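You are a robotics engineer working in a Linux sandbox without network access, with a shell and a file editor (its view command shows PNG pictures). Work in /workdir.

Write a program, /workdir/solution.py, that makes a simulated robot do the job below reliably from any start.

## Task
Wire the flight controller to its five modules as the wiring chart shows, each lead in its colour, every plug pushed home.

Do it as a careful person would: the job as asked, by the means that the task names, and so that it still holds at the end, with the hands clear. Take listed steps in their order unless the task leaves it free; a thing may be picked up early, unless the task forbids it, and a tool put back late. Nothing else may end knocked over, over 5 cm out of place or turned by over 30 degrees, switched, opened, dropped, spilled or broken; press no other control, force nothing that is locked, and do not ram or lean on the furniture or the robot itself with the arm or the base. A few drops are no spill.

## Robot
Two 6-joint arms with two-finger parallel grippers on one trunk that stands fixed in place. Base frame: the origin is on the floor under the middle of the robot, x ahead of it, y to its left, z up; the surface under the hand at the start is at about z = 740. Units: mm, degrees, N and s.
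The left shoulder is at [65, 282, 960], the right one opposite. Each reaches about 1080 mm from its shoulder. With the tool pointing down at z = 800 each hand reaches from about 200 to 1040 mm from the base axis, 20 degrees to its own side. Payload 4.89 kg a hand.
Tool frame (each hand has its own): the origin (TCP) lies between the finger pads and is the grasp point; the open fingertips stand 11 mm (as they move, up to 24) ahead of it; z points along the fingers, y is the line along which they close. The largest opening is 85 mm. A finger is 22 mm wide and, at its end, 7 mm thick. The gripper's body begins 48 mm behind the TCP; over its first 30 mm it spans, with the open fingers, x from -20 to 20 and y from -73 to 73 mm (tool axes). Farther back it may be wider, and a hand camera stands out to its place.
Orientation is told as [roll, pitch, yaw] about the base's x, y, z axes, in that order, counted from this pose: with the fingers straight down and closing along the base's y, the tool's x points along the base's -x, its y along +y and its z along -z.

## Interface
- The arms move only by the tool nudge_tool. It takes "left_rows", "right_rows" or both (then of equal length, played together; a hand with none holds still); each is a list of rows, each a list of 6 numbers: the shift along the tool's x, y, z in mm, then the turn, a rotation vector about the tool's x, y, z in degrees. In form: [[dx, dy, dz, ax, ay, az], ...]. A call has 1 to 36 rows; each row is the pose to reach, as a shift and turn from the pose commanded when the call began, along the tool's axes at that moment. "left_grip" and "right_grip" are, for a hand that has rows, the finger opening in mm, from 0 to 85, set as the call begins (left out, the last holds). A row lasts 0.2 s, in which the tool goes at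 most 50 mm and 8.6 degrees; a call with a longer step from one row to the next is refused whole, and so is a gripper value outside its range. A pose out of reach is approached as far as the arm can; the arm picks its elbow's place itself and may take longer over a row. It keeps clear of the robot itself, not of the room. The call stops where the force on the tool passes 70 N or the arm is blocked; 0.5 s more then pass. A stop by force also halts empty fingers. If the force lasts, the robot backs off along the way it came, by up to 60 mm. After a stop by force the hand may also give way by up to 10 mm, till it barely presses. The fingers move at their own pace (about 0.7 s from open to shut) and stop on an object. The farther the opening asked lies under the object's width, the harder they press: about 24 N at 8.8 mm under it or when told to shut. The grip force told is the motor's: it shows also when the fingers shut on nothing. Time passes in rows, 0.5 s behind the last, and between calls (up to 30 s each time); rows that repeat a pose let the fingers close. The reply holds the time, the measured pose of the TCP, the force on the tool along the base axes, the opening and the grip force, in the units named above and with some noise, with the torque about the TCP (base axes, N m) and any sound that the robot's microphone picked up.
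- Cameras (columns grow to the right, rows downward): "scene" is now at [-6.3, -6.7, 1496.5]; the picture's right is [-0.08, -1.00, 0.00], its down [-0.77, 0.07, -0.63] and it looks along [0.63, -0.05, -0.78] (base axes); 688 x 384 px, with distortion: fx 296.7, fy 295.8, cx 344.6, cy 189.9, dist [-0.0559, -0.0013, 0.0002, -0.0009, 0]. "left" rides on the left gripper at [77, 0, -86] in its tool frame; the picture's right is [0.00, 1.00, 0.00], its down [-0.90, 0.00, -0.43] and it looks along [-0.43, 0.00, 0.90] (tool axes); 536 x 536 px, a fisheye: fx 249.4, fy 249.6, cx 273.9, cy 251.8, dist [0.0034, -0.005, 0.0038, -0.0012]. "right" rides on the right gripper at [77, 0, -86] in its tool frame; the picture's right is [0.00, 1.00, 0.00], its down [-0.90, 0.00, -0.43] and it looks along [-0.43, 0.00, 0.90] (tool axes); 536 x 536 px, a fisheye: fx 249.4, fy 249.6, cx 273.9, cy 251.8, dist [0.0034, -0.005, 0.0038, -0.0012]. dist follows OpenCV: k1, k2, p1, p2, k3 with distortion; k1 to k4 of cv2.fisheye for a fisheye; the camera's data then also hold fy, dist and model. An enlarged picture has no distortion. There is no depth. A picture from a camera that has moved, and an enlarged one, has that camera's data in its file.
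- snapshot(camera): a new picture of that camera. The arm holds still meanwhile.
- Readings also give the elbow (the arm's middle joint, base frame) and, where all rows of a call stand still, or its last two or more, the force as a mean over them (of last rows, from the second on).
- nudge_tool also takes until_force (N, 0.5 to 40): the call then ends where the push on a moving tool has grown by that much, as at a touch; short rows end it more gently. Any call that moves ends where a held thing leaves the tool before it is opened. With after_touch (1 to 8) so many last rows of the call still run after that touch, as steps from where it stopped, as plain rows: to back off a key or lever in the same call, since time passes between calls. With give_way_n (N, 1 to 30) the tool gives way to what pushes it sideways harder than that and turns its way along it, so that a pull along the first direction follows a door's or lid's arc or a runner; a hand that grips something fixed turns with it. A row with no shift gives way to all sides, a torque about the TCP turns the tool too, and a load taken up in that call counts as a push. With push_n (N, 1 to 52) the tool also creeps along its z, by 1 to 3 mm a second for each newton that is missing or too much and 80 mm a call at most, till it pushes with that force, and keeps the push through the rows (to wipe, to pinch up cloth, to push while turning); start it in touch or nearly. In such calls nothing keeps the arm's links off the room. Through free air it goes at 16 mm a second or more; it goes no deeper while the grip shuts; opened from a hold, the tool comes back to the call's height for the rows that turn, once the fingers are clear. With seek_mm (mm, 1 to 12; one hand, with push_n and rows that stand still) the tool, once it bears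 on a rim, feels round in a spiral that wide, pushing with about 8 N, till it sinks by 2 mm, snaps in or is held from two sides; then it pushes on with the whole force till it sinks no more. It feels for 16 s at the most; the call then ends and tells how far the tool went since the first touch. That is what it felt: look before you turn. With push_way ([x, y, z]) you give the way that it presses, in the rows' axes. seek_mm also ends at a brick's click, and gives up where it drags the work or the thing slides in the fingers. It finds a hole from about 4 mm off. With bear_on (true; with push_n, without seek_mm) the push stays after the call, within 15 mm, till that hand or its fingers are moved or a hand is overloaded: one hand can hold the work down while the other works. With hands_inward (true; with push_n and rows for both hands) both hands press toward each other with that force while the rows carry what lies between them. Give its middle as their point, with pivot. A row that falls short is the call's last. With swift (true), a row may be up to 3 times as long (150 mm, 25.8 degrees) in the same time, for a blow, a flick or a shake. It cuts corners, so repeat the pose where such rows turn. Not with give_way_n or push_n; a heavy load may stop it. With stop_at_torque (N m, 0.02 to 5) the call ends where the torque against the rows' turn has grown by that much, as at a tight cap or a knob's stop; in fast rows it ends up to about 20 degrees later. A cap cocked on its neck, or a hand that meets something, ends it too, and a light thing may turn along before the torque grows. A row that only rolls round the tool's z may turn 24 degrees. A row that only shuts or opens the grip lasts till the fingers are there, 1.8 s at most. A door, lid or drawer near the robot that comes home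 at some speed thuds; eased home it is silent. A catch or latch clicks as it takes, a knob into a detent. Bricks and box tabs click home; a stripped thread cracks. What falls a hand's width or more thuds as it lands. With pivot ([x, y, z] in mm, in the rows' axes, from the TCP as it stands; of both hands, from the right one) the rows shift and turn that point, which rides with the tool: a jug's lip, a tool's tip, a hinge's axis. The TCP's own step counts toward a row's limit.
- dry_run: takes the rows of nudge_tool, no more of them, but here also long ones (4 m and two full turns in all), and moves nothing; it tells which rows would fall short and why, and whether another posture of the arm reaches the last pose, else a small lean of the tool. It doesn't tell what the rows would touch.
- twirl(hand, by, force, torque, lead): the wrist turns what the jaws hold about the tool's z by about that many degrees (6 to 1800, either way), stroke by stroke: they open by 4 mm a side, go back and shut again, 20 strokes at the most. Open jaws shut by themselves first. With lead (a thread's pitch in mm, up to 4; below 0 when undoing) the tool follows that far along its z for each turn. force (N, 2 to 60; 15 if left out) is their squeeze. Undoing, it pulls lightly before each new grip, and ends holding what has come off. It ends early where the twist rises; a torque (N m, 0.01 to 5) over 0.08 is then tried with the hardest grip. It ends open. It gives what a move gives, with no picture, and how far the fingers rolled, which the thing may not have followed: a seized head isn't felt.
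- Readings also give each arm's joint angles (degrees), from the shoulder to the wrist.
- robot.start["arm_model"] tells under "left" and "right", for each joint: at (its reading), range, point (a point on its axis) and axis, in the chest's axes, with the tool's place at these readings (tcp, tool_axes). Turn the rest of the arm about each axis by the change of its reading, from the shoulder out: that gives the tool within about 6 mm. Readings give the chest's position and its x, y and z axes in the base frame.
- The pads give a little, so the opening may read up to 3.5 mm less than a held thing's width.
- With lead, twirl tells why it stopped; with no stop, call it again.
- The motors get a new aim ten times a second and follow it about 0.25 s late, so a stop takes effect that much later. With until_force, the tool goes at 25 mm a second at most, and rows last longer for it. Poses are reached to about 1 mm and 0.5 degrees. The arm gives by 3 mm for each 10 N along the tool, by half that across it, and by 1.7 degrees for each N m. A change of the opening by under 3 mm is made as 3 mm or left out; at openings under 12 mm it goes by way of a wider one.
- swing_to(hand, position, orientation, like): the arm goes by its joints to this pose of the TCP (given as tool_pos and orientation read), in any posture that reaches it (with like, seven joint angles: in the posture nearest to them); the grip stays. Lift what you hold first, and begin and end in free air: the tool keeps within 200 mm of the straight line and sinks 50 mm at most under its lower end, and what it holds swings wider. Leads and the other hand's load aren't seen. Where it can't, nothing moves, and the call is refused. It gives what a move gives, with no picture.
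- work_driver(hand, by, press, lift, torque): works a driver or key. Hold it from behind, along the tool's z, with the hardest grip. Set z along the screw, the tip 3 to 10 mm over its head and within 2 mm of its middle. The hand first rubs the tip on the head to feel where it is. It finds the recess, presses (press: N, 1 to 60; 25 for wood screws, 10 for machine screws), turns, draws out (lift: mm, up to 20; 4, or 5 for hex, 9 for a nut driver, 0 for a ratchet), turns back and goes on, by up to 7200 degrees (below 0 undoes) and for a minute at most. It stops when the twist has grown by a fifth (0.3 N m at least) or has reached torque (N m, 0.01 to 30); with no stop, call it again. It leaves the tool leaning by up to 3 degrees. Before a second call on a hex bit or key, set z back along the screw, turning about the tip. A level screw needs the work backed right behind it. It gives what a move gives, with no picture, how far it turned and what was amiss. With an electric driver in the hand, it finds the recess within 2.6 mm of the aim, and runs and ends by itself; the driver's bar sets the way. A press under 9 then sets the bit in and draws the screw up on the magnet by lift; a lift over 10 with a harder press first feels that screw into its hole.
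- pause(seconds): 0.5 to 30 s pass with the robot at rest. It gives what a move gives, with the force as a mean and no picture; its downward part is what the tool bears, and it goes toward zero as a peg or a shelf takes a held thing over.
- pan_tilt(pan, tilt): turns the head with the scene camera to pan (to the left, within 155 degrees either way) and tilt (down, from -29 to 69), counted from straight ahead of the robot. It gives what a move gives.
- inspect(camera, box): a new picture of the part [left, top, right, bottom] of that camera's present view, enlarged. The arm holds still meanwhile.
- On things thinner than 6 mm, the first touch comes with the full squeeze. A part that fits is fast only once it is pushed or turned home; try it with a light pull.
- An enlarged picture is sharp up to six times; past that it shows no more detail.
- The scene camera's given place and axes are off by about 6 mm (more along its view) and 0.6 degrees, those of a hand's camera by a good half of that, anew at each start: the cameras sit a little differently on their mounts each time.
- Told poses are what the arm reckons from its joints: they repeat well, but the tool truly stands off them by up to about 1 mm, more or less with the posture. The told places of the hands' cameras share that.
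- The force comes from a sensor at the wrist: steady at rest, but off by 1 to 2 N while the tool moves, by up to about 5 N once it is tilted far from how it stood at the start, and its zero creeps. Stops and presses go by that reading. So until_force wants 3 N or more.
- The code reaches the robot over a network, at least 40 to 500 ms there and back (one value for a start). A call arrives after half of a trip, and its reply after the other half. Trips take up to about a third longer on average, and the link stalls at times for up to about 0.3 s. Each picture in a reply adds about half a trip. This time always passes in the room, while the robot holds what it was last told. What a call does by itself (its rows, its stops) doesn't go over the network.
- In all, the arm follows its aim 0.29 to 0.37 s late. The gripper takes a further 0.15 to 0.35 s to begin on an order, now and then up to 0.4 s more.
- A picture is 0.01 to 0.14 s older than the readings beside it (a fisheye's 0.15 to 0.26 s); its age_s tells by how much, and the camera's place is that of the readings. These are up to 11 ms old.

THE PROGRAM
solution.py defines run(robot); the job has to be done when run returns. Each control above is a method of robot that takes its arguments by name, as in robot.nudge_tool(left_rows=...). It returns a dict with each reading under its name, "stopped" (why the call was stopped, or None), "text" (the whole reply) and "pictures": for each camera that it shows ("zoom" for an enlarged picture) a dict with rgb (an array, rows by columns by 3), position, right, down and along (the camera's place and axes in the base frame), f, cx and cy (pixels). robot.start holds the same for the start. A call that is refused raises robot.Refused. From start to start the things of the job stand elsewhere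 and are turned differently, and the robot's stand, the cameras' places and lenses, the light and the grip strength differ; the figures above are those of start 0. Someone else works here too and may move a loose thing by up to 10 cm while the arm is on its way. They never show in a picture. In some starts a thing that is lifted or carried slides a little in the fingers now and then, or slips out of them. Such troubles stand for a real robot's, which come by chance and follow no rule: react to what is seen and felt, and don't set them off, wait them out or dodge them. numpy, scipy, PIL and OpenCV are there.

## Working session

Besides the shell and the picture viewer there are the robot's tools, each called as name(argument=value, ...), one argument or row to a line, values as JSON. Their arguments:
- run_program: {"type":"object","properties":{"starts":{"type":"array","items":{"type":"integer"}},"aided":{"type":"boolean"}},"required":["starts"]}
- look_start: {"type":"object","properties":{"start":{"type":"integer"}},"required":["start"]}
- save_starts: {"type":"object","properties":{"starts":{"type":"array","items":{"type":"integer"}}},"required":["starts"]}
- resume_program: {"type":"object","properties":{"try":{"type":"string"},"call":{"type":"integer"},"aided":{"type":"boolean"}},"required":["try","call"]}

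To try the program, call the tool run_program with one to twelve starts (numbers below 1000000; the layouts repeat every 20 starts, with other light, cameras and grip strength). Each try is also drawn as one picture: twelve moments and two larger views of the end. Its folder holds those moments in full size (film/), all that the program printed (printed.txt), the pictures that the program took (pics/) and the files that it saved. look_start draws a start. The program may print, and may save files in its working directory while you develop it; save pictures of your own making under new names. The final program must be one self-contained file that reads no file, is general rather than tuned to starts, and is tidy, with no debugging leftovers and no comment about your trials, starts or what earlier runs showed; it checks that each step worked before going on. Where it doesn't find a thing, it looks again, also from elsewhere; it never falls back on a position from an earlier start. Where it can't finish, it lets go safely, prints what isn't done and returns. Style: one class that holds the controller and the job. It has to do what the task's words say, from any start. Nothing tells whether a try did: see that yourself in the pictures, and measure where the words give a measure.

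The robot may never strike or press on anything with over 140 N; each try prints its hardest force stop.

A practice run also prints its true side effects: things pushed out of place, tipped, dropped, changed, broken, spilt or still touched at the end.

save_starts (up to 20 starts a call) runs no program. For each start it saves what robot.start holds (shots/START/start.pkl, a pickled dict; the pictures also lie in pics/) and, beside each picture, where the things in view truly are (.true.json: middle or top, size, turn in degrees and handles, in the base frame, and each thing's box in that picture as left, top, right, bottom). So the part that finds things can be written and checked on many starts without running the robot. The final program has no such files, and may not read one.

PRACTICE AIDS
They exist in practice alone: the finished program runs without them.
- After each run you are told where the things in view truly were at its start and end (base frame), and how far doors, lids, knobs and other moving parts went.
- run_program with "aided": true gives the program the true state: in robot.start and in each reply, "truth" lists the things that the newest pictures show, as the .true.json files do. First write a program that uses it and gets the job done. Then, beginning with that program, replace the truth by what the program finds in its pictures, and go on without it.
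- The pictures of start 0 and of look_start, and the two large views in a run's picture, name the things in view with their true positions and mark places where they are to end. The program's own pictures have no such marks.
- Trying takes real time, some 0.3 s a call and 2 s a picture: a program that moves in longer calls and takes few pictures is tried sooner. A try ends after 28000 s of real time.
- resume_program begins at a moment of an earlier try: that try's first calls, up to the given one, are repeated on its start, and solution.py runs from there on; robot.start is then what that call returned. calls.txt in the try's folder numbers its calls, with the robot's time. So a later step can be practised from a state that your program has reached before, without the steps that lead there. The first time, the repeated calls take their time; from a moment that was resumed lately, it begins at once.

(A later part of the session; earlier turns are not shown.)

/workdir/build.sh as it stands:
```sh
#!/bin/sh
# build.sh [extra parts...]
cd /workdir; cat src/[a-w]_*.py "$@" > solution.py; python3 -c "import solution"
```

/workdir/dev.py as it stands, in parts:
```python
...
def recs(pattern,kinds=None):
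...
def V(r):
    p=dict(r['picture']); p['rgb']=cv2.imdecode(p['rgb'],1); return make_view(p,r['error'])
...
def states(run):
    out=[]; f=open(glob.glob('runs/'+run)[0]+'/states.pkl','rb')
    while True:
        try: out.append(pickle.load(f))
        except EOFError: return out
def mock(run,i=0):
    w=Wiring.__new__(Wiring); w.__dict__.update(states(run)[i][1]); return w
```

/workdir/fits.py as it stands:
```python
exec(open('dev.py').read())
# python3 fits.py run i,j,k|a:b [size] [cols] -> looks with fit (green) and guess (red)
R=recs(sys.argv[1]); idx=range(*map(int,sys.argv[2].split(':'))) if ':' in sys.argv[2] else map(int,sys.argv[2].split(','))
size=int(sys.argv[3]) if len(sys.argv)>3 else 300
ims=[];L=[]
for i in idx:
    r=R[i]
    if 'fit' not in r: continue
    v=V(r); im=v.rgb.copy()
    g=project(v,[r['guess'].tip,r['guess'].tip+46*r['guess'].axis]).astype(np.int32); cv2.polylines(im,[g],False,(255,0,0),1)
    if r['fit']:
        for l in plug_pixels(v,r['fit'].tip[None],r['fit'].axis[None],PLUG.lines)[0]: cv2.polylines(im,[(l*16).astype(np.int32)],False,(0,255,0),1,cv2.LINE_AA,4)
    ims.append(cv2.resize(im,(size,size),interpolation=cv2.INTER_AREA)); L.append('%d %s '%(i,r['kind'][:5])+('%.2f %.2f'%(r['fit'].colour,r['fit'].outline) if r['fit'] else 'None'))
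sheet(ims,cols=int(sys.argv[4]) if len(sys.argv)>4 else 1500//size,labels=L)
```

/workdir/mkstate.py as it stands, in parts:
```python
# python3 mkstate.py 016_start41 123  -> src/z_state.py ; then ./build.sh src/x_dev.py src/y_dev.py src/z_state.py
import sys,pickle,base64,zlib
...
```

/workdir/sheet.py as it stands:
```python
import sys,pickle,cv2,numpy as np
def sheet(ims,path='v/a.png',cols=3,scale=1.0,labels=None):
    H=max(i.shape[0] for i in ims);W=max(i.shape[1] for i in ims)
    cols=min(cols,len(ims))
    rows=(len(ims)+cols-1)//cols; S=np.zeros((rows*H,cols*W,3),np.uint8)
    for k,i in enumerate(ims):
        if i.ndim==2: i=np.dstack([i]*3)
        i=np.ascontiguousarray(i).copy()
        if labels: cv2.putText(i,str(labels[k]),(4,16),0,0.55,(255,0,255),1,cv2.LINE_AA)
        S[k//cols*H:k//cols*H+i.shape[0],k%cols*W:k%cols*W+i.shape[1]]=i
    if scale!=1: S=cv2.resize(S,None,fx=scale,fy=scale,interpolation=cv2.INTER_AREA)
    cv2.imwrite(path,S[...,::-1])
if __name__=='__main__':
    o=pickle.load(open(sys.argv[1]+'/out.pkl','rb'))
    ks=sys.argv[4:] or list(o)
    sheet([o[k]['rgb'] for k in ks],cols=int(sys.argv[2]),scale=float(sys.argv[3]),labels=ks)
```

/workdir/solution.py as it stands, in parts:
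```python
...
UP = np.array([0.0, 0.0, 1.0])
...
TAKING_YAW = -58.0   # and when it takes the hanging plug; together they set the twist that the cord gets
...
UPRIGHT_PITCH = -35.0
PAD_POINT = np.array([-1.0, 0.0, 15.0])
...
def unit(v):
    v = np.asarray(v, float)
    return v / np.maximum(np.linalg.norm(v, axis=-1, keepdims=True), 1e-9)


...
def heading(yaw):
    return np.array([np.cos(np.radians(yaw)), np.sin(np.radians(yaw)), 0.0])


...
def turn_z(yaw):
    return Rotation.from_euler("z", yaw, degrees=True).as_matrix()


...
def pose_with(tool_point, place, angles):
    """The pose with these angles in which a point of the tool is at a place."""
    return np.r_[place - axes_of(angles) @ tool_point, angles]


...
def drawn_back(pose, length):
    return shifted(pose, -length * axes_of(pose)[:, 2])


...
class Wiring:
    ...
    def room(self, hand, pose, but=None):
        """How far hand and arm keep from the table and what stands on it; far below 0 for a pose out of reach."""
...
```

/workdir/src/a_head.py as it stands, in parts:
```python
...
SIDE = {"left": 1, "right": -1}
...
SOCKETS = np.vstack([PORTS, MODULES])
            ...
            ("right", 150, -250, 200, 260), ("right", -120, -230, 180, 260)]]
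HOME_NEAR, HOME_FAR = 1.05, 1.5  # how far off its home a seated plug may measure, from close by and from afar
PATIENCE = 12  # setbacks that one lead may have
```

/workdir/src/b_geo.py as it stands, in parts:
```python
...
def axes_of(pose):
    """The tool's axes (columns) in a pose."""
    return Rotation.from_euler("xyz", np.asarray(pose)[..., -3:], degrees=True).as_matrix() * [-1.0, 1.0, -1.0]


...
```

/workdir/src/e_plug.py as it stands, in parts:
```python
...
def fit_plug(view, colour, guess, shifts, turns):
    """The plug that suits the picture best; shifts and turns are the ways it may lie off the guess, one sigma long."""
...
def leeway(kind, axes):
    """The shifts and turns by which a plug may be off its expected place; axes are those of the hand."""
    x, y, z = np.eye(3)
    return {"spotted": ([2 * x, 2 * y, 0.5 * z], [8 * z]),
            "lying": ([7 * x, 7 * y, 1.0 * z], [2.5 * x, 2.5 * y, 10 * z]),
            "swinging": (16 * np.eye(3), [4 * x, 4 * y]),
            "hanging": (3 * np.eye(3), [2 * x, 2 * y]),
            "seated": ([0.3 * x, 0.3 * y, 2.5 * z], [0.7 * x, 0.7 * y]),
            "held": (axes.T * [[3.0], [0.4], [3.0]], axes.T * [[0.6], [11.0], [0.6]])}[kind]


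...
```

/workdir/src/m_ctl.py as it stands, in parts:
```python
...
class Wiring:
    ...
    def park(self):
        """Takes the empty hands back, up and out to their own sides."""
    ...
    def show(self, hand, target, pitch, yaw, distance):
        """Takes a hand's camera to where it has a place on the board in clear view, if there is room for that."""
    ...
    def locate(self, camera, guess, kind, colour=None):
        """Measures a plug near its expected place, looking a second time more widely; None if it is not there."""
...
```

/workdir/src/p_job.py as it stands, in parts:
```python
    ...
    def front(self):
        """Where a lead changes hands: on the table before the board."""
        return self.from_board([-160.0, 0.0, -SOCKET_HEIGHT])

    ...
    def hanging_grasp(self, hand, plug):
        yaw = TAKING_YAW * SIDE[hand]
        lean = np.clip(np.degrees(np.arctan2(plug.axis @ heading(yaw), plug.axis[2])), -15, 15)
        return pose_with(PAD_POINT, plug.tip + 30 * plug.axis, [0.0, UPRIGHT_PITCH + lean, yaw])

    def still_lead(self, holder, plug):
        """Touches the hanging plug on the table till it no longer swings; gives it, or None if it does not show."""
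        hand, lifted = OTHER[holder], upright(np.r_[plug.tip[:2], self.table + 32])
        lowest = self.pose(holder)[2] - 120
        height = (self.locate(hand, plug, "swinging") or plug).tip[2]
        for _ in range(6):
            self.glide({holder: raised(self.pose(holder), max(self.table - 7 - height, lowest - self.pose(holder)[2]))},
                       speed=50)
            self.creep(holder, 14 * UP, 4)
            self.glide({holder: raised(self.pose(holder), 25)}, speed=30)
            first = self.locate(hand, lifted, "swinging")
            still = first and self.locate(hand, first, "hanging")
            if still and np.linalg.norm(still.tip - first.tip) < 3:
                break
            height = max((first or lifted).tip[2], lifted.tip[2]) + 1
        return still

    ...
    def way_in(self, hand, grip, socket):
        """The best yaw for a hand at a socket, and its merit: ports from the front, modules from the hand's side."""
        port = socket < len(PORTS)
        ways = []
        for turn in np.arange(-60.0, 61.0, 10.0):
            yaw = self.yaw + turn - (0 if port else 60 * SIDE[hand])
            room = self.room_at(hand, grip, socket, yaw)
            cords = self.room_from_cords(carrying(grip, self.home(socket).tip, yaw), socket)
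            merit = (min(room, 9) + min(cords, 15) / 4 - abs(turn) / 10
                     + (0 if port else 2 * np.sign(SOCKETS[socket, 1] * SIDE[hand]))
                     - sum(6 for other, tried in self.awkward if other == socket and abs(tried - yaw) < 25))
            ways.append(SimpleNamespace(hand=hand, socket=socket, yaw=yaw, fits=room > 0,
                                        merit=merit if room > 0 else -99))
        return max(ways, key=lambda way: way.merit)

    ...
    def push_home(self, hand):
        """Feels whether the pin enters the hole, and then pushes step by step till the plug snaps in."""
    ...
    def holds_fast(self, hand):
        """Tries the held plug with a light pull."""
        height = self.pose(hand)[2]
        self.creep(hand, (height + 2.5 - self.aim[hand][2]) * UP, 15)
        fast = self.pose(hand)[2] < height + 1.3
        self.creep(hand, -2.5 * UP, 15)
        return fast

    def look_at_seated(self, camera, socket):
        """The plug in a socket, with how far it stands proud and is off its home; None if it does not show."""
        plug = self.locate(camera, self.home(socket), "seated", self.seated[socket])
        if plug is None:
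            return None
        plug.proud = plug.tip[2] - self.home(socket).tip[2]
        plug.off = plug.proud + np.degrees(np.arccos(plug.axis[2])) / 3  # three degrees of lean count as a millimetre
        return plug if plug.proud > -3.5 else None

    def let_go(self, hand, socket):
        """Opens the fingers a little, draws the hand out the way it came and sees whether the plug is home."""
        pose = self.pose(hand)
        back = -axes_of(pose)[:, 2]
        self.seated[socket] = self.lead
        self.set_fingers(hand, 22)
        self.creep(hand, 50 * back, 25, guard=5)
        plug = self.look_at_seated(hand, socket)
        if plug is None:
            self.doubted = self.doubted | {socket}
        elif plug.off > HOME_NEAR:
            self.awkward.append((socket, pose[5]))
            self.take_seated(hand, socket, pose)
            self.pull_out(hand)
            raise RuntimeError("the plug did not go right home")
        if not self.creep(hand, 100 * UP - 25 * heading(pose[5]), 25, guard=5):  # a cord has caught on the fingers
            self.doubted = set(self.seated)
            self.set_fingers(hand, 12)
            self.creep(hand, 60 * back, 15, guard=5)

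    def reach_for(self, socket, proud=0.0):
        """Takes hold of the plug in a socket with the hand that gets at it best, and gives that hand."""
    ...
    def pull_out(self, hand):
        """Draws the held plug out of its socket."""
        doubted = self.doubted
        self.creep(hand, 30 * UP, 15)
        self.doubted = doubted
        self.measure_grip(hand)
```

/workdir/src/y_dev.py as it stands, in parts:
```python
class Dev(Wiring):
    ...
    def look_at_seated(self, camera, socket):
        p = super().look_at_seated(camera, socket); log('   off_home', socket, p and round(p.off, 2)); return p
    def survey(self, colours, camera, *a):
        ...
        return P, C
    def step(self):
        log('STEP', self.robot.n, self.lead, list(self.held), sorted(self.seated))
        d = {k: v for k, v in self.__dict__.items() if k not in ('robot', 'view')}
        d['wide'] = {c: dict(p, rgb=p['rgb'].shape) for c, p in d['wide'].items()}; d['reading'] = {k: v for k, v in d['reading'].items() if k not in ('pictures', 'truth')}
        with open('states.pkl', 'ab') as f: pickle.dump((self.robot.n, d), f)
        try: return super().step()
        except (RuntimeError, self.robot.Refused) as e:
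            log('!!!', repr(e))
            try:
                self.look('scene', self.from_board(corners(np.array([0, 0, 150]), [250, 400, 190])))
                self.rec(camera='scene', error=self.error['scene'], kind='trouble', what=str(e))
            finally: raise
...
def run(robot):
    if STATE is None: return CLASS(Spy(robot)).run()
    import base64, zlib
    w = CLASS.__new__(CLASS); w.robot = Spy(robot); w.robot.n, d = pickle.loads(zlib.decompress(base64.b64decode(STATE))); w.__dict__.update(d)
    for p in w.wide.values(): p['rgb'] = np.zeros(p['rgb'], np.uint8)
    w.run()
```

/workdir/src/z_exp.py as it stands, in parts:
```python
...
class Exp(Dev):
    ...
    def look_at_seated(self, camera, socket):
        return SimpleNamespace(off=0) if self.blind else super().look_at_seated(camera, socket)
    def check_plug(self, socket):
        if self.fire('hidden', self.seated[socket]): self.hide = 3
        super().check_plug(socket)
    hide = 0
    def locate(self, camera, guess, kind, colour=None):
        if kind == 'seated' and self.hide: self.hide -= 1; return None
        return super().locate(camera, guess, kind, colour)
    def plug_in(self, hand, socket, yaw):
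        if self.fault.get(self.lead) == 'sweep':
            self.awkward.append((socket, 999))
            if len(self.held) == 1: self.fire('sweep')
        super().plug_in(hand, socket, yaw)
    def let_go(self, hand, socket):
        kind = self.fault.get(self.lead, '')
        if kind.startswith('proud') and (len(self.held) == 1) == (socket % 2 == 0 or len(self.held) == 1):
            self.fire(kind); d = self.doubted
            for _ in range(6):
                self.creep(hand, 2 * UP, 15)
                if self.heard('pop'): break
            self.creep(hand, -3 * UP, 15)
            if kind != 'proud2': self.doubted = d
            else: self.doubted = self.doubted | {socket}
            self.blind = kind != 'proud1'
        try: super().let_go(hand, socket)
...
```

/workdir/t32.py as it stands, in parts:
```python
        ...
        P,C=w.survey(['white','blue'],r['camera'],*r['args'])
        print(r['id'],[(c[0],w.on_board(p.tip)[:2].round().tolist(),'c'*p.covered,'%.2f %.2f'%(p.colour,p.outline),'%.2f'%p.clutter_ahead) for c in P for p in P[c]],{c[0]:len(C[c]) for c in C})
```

View /workdir/v/a.png

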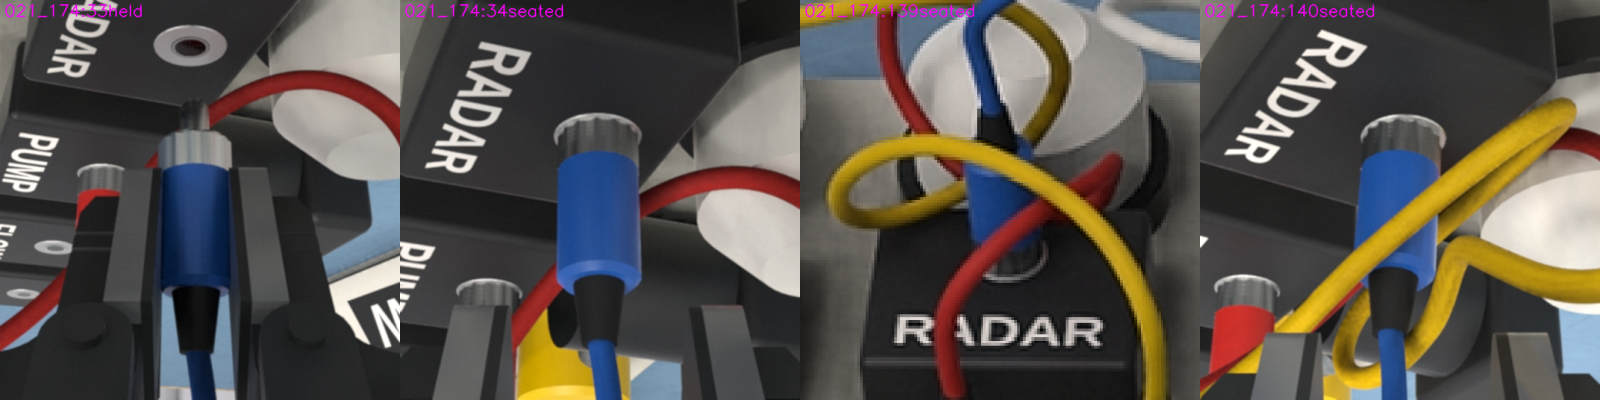

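```bash
cd /workdir && ls runs/021_start162 | head; grep -n -i "reach" runs/021_start162/calls.txt | head -5 | cut -c1-500; sed -n 228,275p runs/021_start162/log.txt | cut -c1-150 | sed -e 's/   */ /g'; python3 - <<'E'
exec(open('dev.py').read())
for n,d in states('021_start162'):
    if 222<=n<=230: print(n,[l for l in d['reading']['text'].split('\n') if 'reach' in l], d['awkward'])
E
```

```text
calls.txt
film
film.png
log.txt
pics
printed.txt
rec.pkl
solution.py
states.pkl
 539.7 take_free_end<step r 3 [ 338.2 -126. 935.1] [ 0.1 -35.1 58.1] F [-0.7 -0.4 -0.3] gap 70.7 
 look swinging right blue ('col 1.00 out 0.29', 'off', array([25. , 3.1, 14.8]), 'turn 24.6')
 543.9 still_lead<take_free_end l 11 [ 403.5 -96.4 1103.2] [ 0. 55.1 110.1] F [ 1.3 0.2 -1.2] gap 13.1 
 548.7 still_lead<take_free_end l 19 [ 403.7 -96.5 1116.4] [ 0. 55.2 110.1] F [ 1.2 0.6 -2. ] gap 13.1 
 551.3 still_lead<take_free_end l 8 [ 403.9 -95.7 1140.9] [ 0. 55.1 110.1] F [ 1.2 0.1 -1.7] gap 12.8 
 look swinging right blue ('col 1.00 out 0.29', 'off', array([24.5, 3.1, -0.7]), 'turn 25.1')
 look hanging right blue ('col 1.00 out 0.23', 'off', array([-1.8, -2.5, 2.9]), 'turn 0.9')
 555.9 still_lead<take_free_end l 8 [ 404. -95.9 1100.3] [ 0. 55.1 110.1] F [ 0.7 0.3 -1.2] gap 12.8 
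 560.7 still_lead<take_free_end l 19 [ 404.4 -96. 1114.3] [ 0. 55.2 110.1] F [ 1.1 0.3 -1.5] gap 12.8 
 563.3 still_lead<take_free_end l 8 [ 404.6 -96. 1138.7] [ 0. 55.2 110.1] F [ 0.7 0.1 -2. ] gap 12.8 
 look swinging right blue ('col 1.00 out 0.29', 'off', array([25. , 3.1, -3.6]), 'turn 25.1')
 look hanging right blue ('col 1.00 out 0.23', 'off', array([-2.1, -3.1, 4. ]), 'turn 1.2')
 567.9 still_lead<take_free_end l 8 [ 404.4 -96.1 1098.9] [ 0. 55.1 110.1] F [ 1. 0.5 -0.8] gap 12.8 
 572.7 still_lead<take_free_end l 19 [ 405. -96.2 1112.4] [ 0. 55.2 110.1] F [ 1.2 0.3 -1.7] gap 12.8 
 575.3 still_lead<take_free_end l 8 [ 405.1 -96.5 1137.1] [ 0. 55.2 110.1] F [ 0.6 0.2 -1.5] gap 12.8 
 look swinging right blue ('col 1.00 out 0.28', 'off', array([24.4, 1.7, -3.7]), 'turn 25.2')
 look hanging right blue ('col 1.00 out 0.23', 'off', array([-1.1, -1.5, 2.1]), 'turn 0.9')
 579.7 take_free_end<step r 7 [ 383.6 -102.6 834.1] [ 0. -50. 58.] F [-1.4 -0.9 -0.9] gap 49.6 
 look hanging right blue ('col 1.00 out 0.28', 'off', array([-0.1, -0.2, 0.7]), 'turn 0.3')
 583.0 take_free_end<step r 6 [401.7 -72.2 806. ] [ 0. -50. 58.] F [-0.1 -0.4 -1.5] gap 49.6 
 585.4 close_on<take_free_end r 3 [401.7 -72.3 806. ] [ 0.1 -50. 58. ] F [-0.3 -0.4 -1.2] gap 13.1 
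 look held right blue ('col 1.00 out 0.28', 'off', array([ 1.1, 1.8, -1.3]), 'turn 0.6')
STEP 223 blue ['left', 'right'] [0, 7]
 591.1 bring<bring l 31 [ 469.9 3.2 1159.8] [ 0. 55.2 110.1] F [ 1.1 0.1 -1.1] gap 12.8 ['right hand out of reach, approached as far as the arm
 591.1 bring<bring r 31 [472.7 -57.8 987.8] [ 0.3 -27.1 -24.8] F [ 1.1 -0.6 -0.6] gap 13.1 ['right hand out of reach, approached as far as the arm ca
!!! RuntimeError('a move fell short')
STEP 225 blue ['left', 'right'] [0, 7]
 593.0 bring<bring l 4 [ 482.2 3.7 1160.1] [ 0. 55.2 110.1] F [ 1. 0.3 -1.7] gap 12.8 ['right hand out of reach, approached as far as the arm 
 593.0 bring<bring r 4 [472.6 -57.7 987.8] [ 0.3 -27.1 -24.8] F [ 1. -0.8 -0.5] gap 13.1 ['right hand out of reach, approached as far as the arm can
!!! RuntimeError('a move fell short')
STEP 227 blue ['left', 'right'] [0, 7]
 595.0 bring<bring l 4 [ 495.2 3.2 1146. ] [ 0. 55.2 110.1] F [ 0.8 -0.2 -1. ] gap 12.8 ['right hand out of reach, approached as far as the arm 
 595.0 bring<bring r 4 [488.1 -59.1 989. ] [ 0. -26.3 -27.2] F [ 0.7 -1. 0.2] gap 13.1 ['right hand out of reach, approached as far as the arm can
!!! RuntimeError('a move fell short')
STEP 229 blue ['left', 'right'] [0, 7]
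 603.0 lay_down<step l 32 [ 439. 28.4 1027.2] [ 0. 16.2 11.5] F [0.7 0.1 0.9] gap 12.8 
 603.0 lay_down<step r 32 [ 435.8 -106.4 970.2] [ -0.7 -23.2 28.7] F [ 0.1 -0.9 -0.1] gap 13.1 
 610.4 lay_down<step l 32 [385.9 50.5 790.8] [ -0.1 -20. -79.8] F [0.6 0.3 0.1] gap 12.8 
 610.4 lay_down<step r 32 [ 389. -151.2 791.1] [ -0.6 -19.8 80.4] F [-0.7 0.8 0.6] gap 13.1 
 612.4 lay_down<step r 3 [ 389. -151.2 791.2] [ -0.6 -19.8 80.4] F [-0.6 0.7 0.7] gap 40.0 
STEP 232 blue ['left'] [0, 7]
 618.3 park<step r 24 [ 447.3 -448.7 1062.2] [-0.3 -0.9 0.2] F [-0.5 0.7 0. ] gap 39.7 
 624.9 carry_to_front<lay_down l 28 [391.4 -14.1 922.3] [ -0.2 0. -29.9] F [-0.4 0.1 0. ] gap 12.8 
 631.5 carry_to_front<lay_down l 28 [ 406.8 -194.5 1098.8] [ 0.1 55. 109.8] F [ 1.3 0.3 -1.7] gap 12.8 
 635.1 carry_to_front<lay_down l 13 [ 407.1 -195.7 1174. ] [ 0. 55. 109.8] F [ 1.1 0.2 -2.2] gap 12.8 
 638.1 carry_to_front<lay_down l 10 [ 403.2 -97.7 1173.6] [ 0.1 55. 109.8] F [ 1. 0. -1.9] gap 12.8 
 642.3 lay_down<step l 16 [ 403.1 122.3 1123.8] [ 0. 55.1 109.8] F [ 0.9 0.1 -2.1] gap 12.8 
 648.8 lay_down<step l 27 [ 386.5 -220.3 790.6] [-0.1 45.1 90.1] F [ 2. 0.7 -0.2] gap 12.8 
223 [] [(3, np.float64(0.060532424177595245))]
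225 ['right hand out of reach, approached as far as the arm can: row 18 (row 18: the arm would meet the other arm; short by 5.0 mm and 1.0 degrees)'] [(3, np.float64(0.060532424177595245))]
227 ['right hand out of reach, approached as far as the arm can: row 1 (row 1: the arm would meet the other arm; short by 15.0 mm and 2.0 degrees)'] [(3, np.float64(0.060532424177595245))]
229 ['right hand out of reach, approached as far as the arm can: row 2 (row 2: the arm would meet the other arm; short by 17.0 mm and 3.0 degrees)'] [(3, np.float64(0.060532424177595245))]
```

```bash
cd /workdir && python3 - <<'E'
def sub(f,a,b):
    s=open(f).read(); assert s.count(a)==1,(f,a,s.count(a)); open(f,'w').write(s.replace(a,b))
P='src/p_job.py'
sub(P,"""            ways.append(SimpleNamespace(hand=hand, socket=socket, yaw=yaw, fits=room > 0,
                                        merit=merit if room > 0 else -99))
""","""            fits = room > 0 and (len(self.held) < 2 or yaw * SIDE[hand] < 15)  # it must not lean into the other hand
            ways.append(SimpleNamespace(hand=hand, socket=socket, yaw=yaw, fits=fits, merit=merit if fits else -99))
""")
sub(P,'''        """The plug in a socket, with how far it stands proud and is off its home; None if it does not show."""''','''        """The plug in a socket, with how far it stands proud; None if it does not show.

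        Its excess is above 0 where it is not home; three degrees of lean count as a millimetre of height.
        """''')
sub(P,"""        plug.off = plug.proud + np.degrees(np.arccos(plug.axis[2])) / 3  # three degrees of lean count as a millimetre
""","""        plug.excess = plug.proud + np.degrees(np.arccos(plug.axis[2])) / 3 - HOME_TOLERANCE
""")
sub(P,"elif plug.off > HOME_NEAR:","elif plug.excess > 0:")
sub('src/a_head.py',"HOME_NEAR, HOME_FAR = 1.05, 1.5  # how far off its home a seated plug may measure, from close by and from afar\n","HOME_TOLERANCE = 1.1  # how proud a plug may measure and still be home\n")
Q='src/q_run.py'
s=open(Q).read()
a=s.index('    def check_plug'); b=s.index('    def step(self)')
s=s[:a]+'''    def check_plug(self, socket):
        """Sees from up to three sides whether a plug is home; where that does not show, presses it and tries it."""
        hand = "left" if SOCKETS[socket, 1] > 0 else "right"
        seen = [self.look_at_seated("scene", socket)]
        for yaw in (0, -60 * SIDE[hand]):
            settled = seen[-1] and seen[-1].colour > 0.6 and seen[-1].excess < 0
            if not settled and self.show(hand, SOCKETS[socket], -20, yaw, 300):
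                seen.append(self.look_at_seated(hand, socket))
        seen = [plug for plug in seen if plug]
        if sum(plug.colour * plug.outline * np.clip(plug.excess, -1, 1) for plug in seen) >= 0:
            self.setbacks[self.seated[socket]] += 2
            self.unchecked = set(self.seated)
            self.park()
            hand = self.reach_for(socket, np.clip(min([plug.proud for plug in seen], default=0), 0, 6))
            self.push_home(hand)
            if not self.holds_fast(hand):
                self.pull_out(hand)
                raise RuntimeError("a plug was loose")
            self.let_go(hand, socket)
        self.unchecked.discard(socket)
        self.doubted.discard(socket)

'''+s[b:]
open(Q,'w').write(s)
sub('src/y_dev.py',"p and round(p.off, 2)","p and round(p.excess + HOME_TOLERANCE, 2)")
sub('src/z_exp.py',"SimpleNamespace(off=0)","SimpleNamespace(excess=-1)")
exec(open('dev.py').read())
R=recs('021_start170'); print([(i,r['what'][:20]) for i,r in enumerate(R) if r['kind']=='trouble'])
E
grep -n -B22 "not hang free" runs/021_start170/log.txt | grep -E "look|STEP|!!!|carry" | cut -c1-150 | sed -e 's/   */ /g'; python3 tr.py 021_start170 trouble 8,10,11 1
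```

```text
[(3, 'a plug slipped out o'), (16, 'a plug slipped out o'), (53, 'a plug sits too aske'), (60, 'a plug slipped out o'), (74, 'something is in the '), (85, 'a plug sits too aske'), (120, 'a plug has left its '), (134, 'a plug slipped out o'), (143, 'its other plug does '), (147, 'a plug has left its '), (179, 'its other plug does '), (193, 'its other plug does ')]
637- look swinging right white None
641- look swinging right white None
645- look swinging right white None
649- look swinging right white None
653- look swinging right white None
657- look swinging right white None
658:!!! RuntimeError('its other plug does not hang free')
791- look swinging left white None
795- look swinging left white None
799- look swinging left white None
803- look swinging left white None
807- look swinging left white None
811- look swinging left white None
812:!!! RuntimeError('its other plug does not hang free')
845- look swinging right white None
849- look swinging right white ('col 0.69 out 0.17', 'off', array([42.2, 20.4, 16.3]), 'turn 27.8')
850- look hanging right white ('col 0.69 out 0.21', 'off', array([ -9.5, -14.2, 15. ]), 'turn 11.9')
854- look swinging right white None
858- look swinging right white None
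862- look swinging right white None
866- look swinging right white None
867:!!! RuntimeError('its other plug does not hang free')
```

View /workdir/v/a.png

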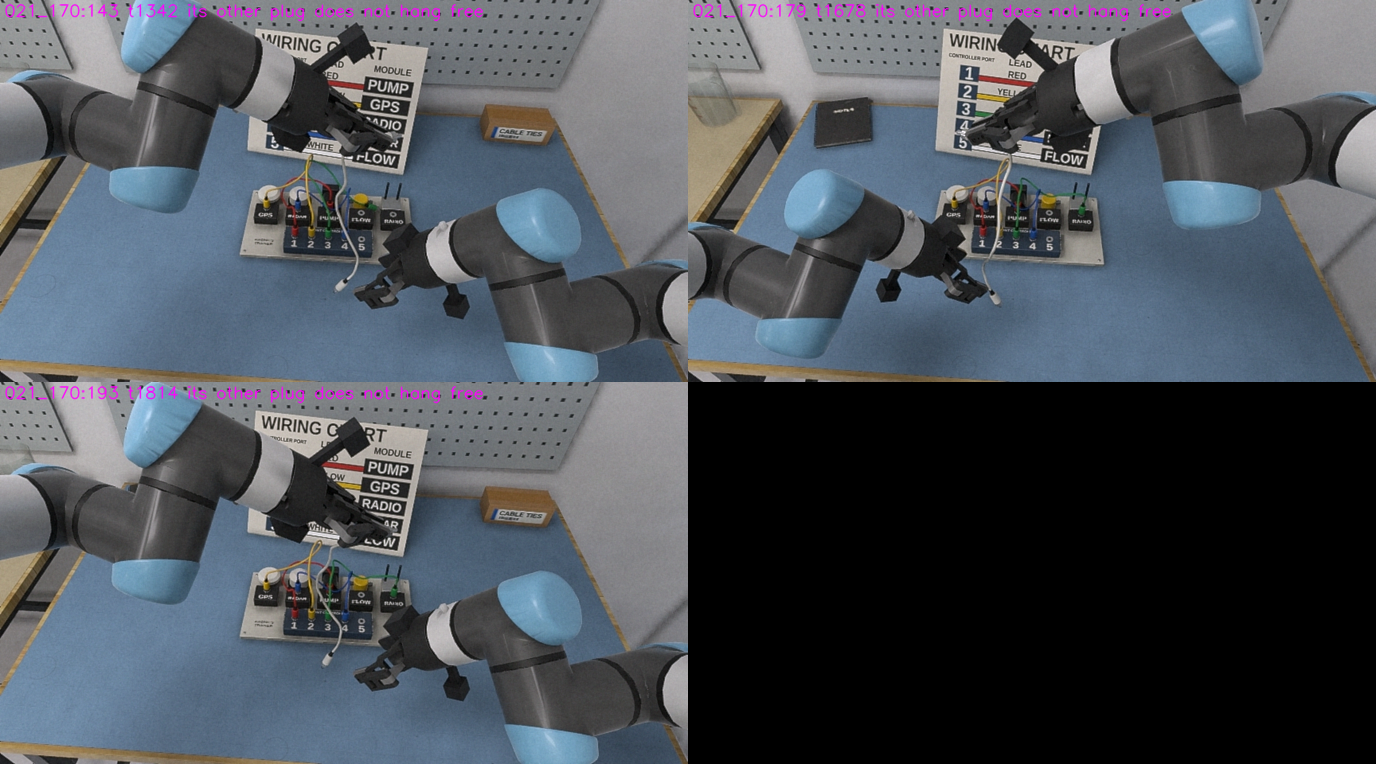

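```bash
cd /workdir && python3 fits.py 021_start170 136,137,138,172,173,174,185,186,187,188 380 5
```

```text
(no output)
```

View /workdir/v/a.png

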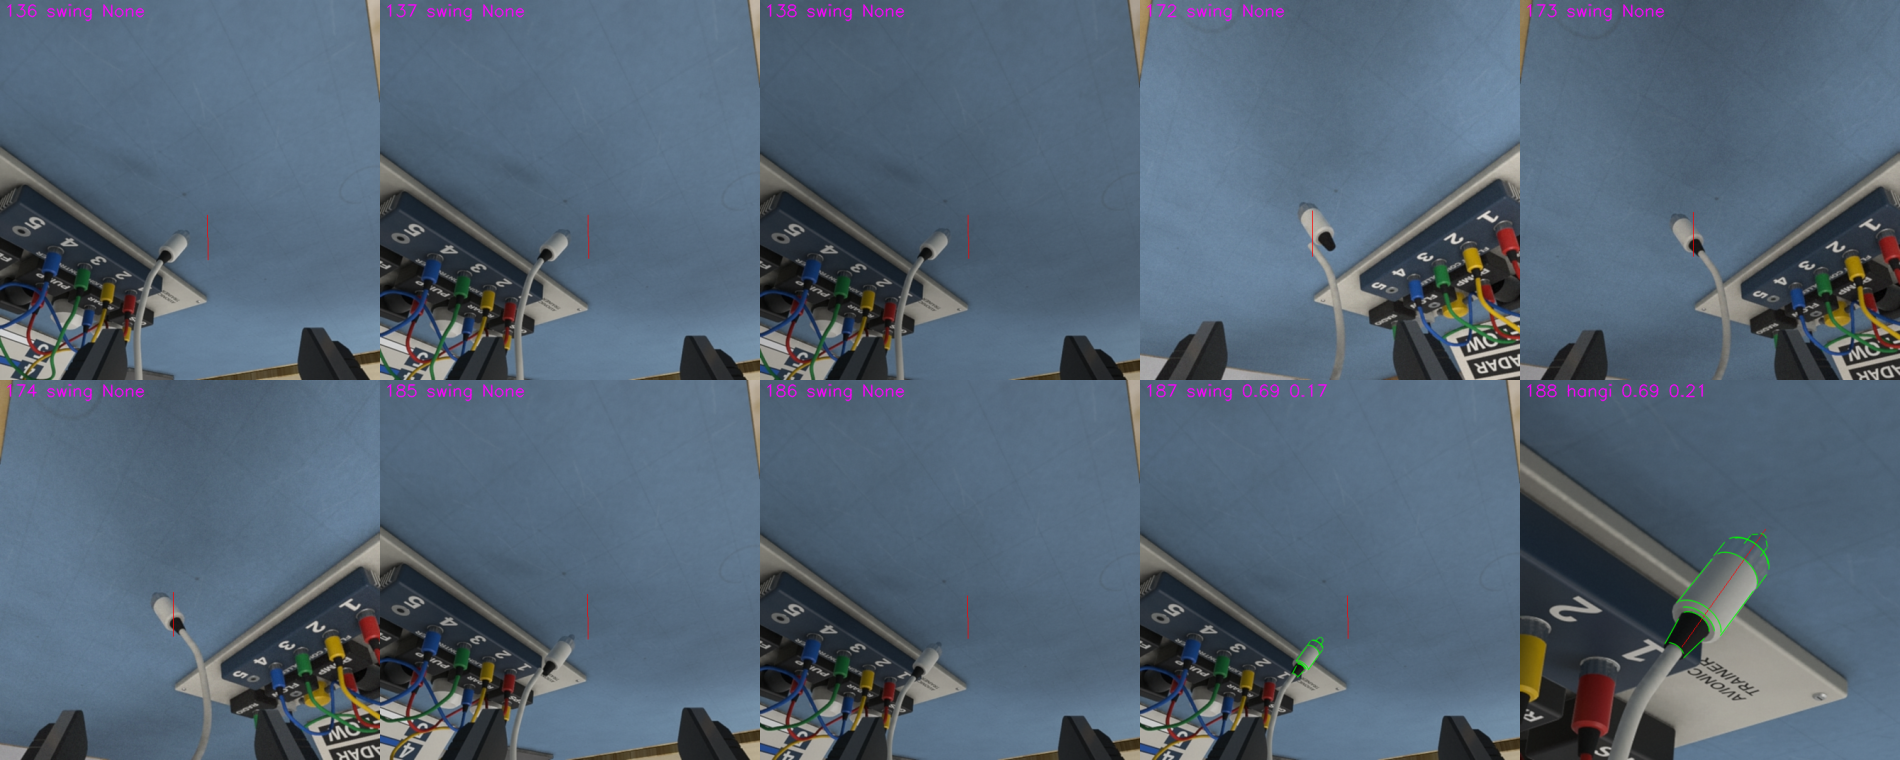

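```bash
cd /workdir && python3 - <<'E'
def sub(f,a,b):
    s=open(f).read(); assert s.count(a)==1,(f,a,s.count(a)); open(f,'w').write(s.replace(a,b))
sub('src/e_plug.py','''            "hanging": (3''','''            "kinked": (18 * np.eye(3), [14 * x, 14 * y]),
            "hanging": (3''')
sub('src/p_job.py','''            first = self.locate(hand, lifted, "swinging")
''','''            first = self.locate(hand, lifted, "swinging") or self.locate(hand, lifted, "kinked")
''')
exec(open('dev.py').read())
R=recs('021_start170'); ims=[];L=[]
for i in (136,137,138,172,173,174,185,186):
    r=R[i]; v=V(r); s,t=map(np.array,leeway('kinked',np.eye(3)))
    for sc in (1,1.8):
        p=fit_plug(v,'white',r['guess'],sc*s,sc*t)
        print(i,sc,'%.2f %.2f'%(p.colour,p.outline),p.tip-r['guess'].tip,p.axis)
E
grep -n -B14 -E "left the tool|did not close on the plug" runs/021_start167/log.txt | grep -E "look|STEP|!!!|close_on|bring" | cut -c1-150 | sed -e 's/   */ /g'
```

```text
136 1 0.96 0.25 [  9.67 -15.43  24.3 ] [ 0.12 -0.5   0.86]
136 1.8 0.13 0.15 [67.32 14.36 -4.23] [0.7  0.06 0.71]
137 1 1.00 0.24 [ 10.56 -14.08  23.06] [ 0.14 -0.49  0.86]
137 1.8 0.16 0.16 [ 37.91 -29.62  28.93] [ 0.64 -0.05  0.77]
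138 1 1.00 0.24 [ 11.81 -12.01  19.86] [ 0.16 -0.5   0.85]
138 1.8 0.17 0.16 [ 70.67 -14.76   2.01] [ 0.61 -0.02  0.79]
172 1 0.94 0.26 [-30.91  34.89  35.46] [0.24 0.37 0.9 ]
172 1.8 0.50 0.16 [107.94  61.26 100.66] [ 0.4  -0.08  0.91]
173 1 1.00 0.27 [-30.33  21.61  35.8 ] [0.21 0.42 0.88]
173 1.8 1.00 0.14 [-27.55  16.76  28.29] [0.23 0.38 0.89]
174 1 1.00 0.28 [-29.73  21.53  34.76] [0.21 0.43 0.88]
174 1.8 0.77 0.15 [-19.48 -13.91  -5.08] [0.65 0.12 0.75]
185 1 0.81 0.17 [22.39 14.81 21.84] [ 0.47 -0.24  0.85]
185 1.8 0.30 0.14 [77.39  7.53 34.97] [-0.02  0.7   0.71]
186 1 0.25 0.13 [19.53  7.16 46.76] [ 0.66 -0.02  0.75]
186 1.8 0.11 0.18 [103.88 -24.58 -28.11] [0.75 0.04 0.66]
554- look held left blue ('col 1.00 out 0.25', 'off', array([-0.7, -1.1, 5.4]), 'turn 14.6')
558- look swinging right blue ('col 1.00 out 0.35', 'off', array([ 44.5, -30.3, 15.8]), 'turn 19.2')
562- look swinging right blue ('col 1.00 out 0.41', 'off', array([ 5.3, -31.4, -0.1]), 'turn 26.9')
563- look hanging right blue ('col 1.00 out 0.33', 'off', array([-0.1, 0. , 0. ]), 'turn 0.1')
565- look hanging right blue ('col 1.00 out 0.32', 'off', array([0.1, 0. , 0.4]), 'turn 0.1')
567:1190.2 close_on<take_free_end r 3 [ 550.7 -136.8 812.4] [ -0.1 -20. 58. ] F [-0.1 -0.1 -0.6] gap 0.0 ['stopped in row 1 (right hand): the held 
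568:!!! RuntimeError('a move was stopped: stopped in row 1 (right hand): the held thing left the tool; the commanded pose is now the measured one')
575- look held left blue ('col 1.00 out 0.25', 'off', array([-0.3, -0. , 0.3]), 'turn 0.2')
579- look swinging right blue ('col 1.00 out 0.38', 'off', array([ 4.5, -31.1, 15.2]), 'turn 29.3')
583- look swinging right blue ('col 1.00 out 0.41', 'off', array([ 5.6, -31.1, -0.7]), 'turn 26.9')
584- look hanging right blue ('col 1.00 out 0.33', 'off', array([-0.2, -0.2, 0.3]), 'turn 0.1')
586- look hanging right blue ('col 1.00 out 0.32', 'off', array([0.3, 0.2, 0.2]), 'turn 0.1')
588-1228.7 close_on<take_free_end r 3 [ 551.4 -137. 812.9] [ 0. -20.3 58.3] F [ 0.1 0.1 -0.4] gap 0.0 
589:!!! RuntimeError('the fingers did not close on the plug')
596- look held left blue ('col 1.00 out 0.25', 'off', array([ 0.2, 0.3, -0.1]), 'turn 0.2')
600- look swinging right blue ('col 1.00 out 0.37', 'off', array([ 5.8, -31.1, 14.6]), 'turn 29.3')
604- look swinging right blue ('col 1.00 out 0.41', 'off', array([ 5.4, -31.6, 1.2]), 'turn 29.3')
605- look hanging right blue ('col 1.00 out 0.32', 'off', array([ 0. , 0.1, -0. ]), 'turn 0.1')
607- look hanging right blue ('col 1.00 out 0.31', 'off', array([-0.1, -0. , 0.4]), 'turn 0.2')
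609-1267.1 close_on<take_free_end r 3 [ 551.9 -137.1 814.2] [ -0.1 -20.1 58.3] F [-0.3 0.4 -0.4] gap 0.0 
610:!!! RuntimeError('the fingers did not close on the plug')
```

```bash
cd /workdir && python3 - <<'E'
exec(open('dev.py').read())
R=recs('021_start167'); T=[i for i,r in enumerate(R) if r['kind']=='trouble' and 'left the tool' in r['what']][0]; print(T)
for i in range(T-3,T):
    r=R[i]; A=axes_of(r['pose']); print(r['kind'],r['fit'].tip,r['fit'].axis,r['pose'], 'in tool',(r['fit'].tip-r['pose'][:3])@A,r['fit'].axis@A)
import subprocess; subprocess.run(['python3','fits.py','021_start167','%d,%d,%d'%(T-3,T-2,T-1),'500','3'])
E
sed -n 564,568p runs/021_start167/log.txt | cut -c1-150
```

```text
122
swinging [ 540.55 -132.76  772.32] [0.45 0.04 0.89] [ 487.1 -177.5  936.3    0.   -35.1   58.1] in tool [ 40.1  -21.73 172.24] [-0.73 -0.36 -0.57]
hanging [ 540.47 -132.75  772.33] [0.45 0.04 0.89] [ 487.1 -177.5  936.3    0.   -35.1   58.1] in tool [ 40.13 -21.67 172.21] [-0.73 -0.36 -0.57]
hanging [ 540.54 -132.72  772.77] [0.45 0.04 0.89] [ 542.7 -149.4  854.9   -0.1  -20.    58. ] in tool [15.87 10.81 81.61] [-0.56 -0.37 -0.74]
1185.9 take_free_end<step r 7 [ 542.7 -149.4  854.9] [ -0.1 -20.   58. ] F [-0.8  0.3 -1.4] gap 49.6 
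   look hanging right blue ('col 1.00 out 0.32', 'off', array([0.1, 0. , 0.4]), 'turn 0.1')
1188.6 take_free_end<step r 6 [ 550.8 -136.8  813.1] [ -0.1 -20.   58. ] F [-0.2 -0.2 -1.1] gap 49.6 
1190.2 close_on<take_free_end r 3 [ 550.7 -136.8  812.4] [ -0.1 -20.   58. ] F [-0.1 -0.1 -0.6] gap 0.0 ['stopped in row 1 (right hand): the held thin
!!! RuntimeError('a move was stopped: stopped in row 1 (right hand): the held thing left the tool; the commanded pose is now the measured one')
```

View /workdir/v/a.png

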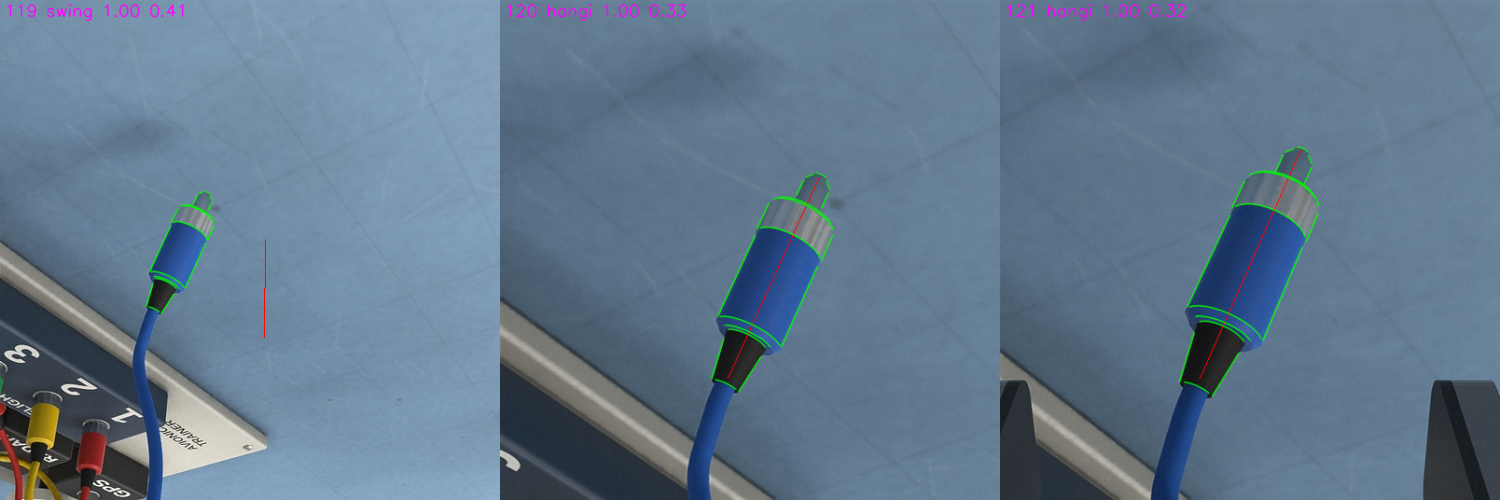

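```bash
cd /workdir && python3 - <<'E'
def sub(f,a,b):
    s=open(f).read(); assert s.count(a)==1,(f,a,s.count(a)); open(f,'w').write(s.replace(a,b))
sub('src/p_job.py','''        yaw = TAKING_YAW * SIDE[hand]
        lean = np.clip(np.degrees(np.arctan2(plug.axis @ heading(yaw), plug.axis[2])), -15, 15)
        return pose_with(PAD_POINT, plug.tip + 30 * plug.axis, [0.0, UPRIGHT_PITCH + lean, yaw])
''','''        """The pose in which a hand takes a hanging plug, leaning with it."""
        yaw = TAKING_YAW * SIDE[hand]
        ahead, aside = np.degrees(np.arctan2((plug.axis @ turn_z(yaw))[:2], plug.axis[2]))
        angles = [UPRIGHT_PITCH + np.clip(ahead, -15, 15), -np.clip(aside, -28, 28), yaw]
        turn = Rotation.from_euler("yxz", angles, degrees=True)
        return pose_with(PAD_POINT, plug.tip + 30 * plug.axis, turn.as_euler("xyz", degrees=True))
''')
exec(open('dev.py').read())
w=mock('021_start167')
for ax in ([0,0,1],[.45,.04,.89],[-.3,.3,.9],[.2,.42,.88]):
  for h in SIDE:
    p=SimpleNamespace(tip=w.front()+32*UP,axis=unit(ax)); q=w.hanging_grasp(h,p); print(h,q,p.axis@axes_of(q),w.room(h,q),w.room(h,drawn_back(q,45)))
E
./build.sh; awk 'length>120{print FILENAME": "FNR": "length}' solution.py; python3 -m pyflakes solution.py 2>&1 | head; python3 -m pycodestyle --max-line-length=120 solution.py 2>&1 | head; for c in $(grep -oE "^[A-Z_]+" solution.py | sort -u); do n=$(grep -cw $c solution.py); [ $n -lt 2 ] && echo unused $c; done; for f in $(grep -oE "def \w+" solution.py | cut -c5- | sort -u); do n=$(grep -cw $f solution.py); [ $n -lt 2 ] && echo unused $f; done; wc -l solution.py
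```

```text
left [530.21 -93.39 814.12   0.   -35.   -58.  ] [-0.57  0.   -0.82] 61.71370422798384 98.57554622098849
right [ 530.21 -109.38  814.12    0.    -35.     58.  ] [-0.57  0.   -0.82] 61.71370422798384 98.57554622098849
left [549.98 -91.66 811.48 -26.03 -20.01 -48.52] [-0.56  0.   -0.83] 53.71368446152303 91.70961785743964
right [ 549.89 -108.07  811.9    23.31  -18.48   50.22] [-0.59  0.   -0.81] 54.61890761579468 93.81307493681197
left [518.93 -82.55 808.37   9.37 -49.62 -65.16] [-0.43 -0.   -0.9 ] 40.8271791383504 69.59134564775218
right [517.37 -96.44 811.03 -27.69 -26.09  71.  ] [-0.57  0.   -0.82] 53.19798460012112 88.98183316842665
left [537.86 -76.52 807.04 -34.73 -44.4  -32.12] [-0.58 -0.   -0.81] 39.66826213310992 66.0887895194794
right [537.31 -93.44 812.66  -3.66 -19.96  59.25] [-0.74  0.   -0.67] 59.4699191734627 101.67972753905224
solution.py: 1035: 121
solution.py: 1181: 121
python3.13: No module named pyflakes
python3.13: No module named pycodestyle
unused O
unused __init__
1431 solution.py
```

```bash
cd /workdir && ls && cat build.sh && wc -l src/*.py solution.py && awk 'length>120{print FILENAME": "FNR": "length}' solution.py
```

```text
base.py
build.sh
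dev.py
e1.py
exp.py
exp008.py
fits.py
forces.py
helpers.py
hov.py
kin.py
log.txt
mkstate.py
pics
runs
sheet.py
shots
sock.py
solution.py
src
start0
t1.py
t10.py
t11.py
t12.py
t13.py
t14.py
t15.py
t16.py
t17.py
t18.py
t19.py
t2.py
t20.py
t21.py
t22.py
t23.py
t24.py
t25.py
t26.py
t27.py
t28.py
t29.py
t3.py
t30.py
t31.py
t32.py
t33.py
t34.py
t35.py
t36.py
t37.py
t4.py
t5.py
t6.py
t7.py
t8.py
t9.py
tr.py
tri.py
v
#!/bin/sh
# build.sh [extra parts...]
cd /workdir; cat src/[a-w]_*.py "$@" > solution.py; python3 -c "import solution"
    80 src/a_head.py
   139 src/b_geo.py
    74 src/c_board.py
    65 src/c_chart.py
    57 src/d_arm.py
   188 src/e_plug.py
   255 src/m_ctl.py
    68 src/n_setup.py
   104 src/o_find.py
   314 src/p_job.py
    83 src/q_run.py
     4 src/w_main.py
    24 src/x_dev.py
    41 src/y_dev.py
    54 src/y_truth.py
    70 src/z_exp.py
     4 src/z_lay.py
  1431 solution.py
  3055 total
solution.py: 1035: 121
solution.py: 1181: 121
```

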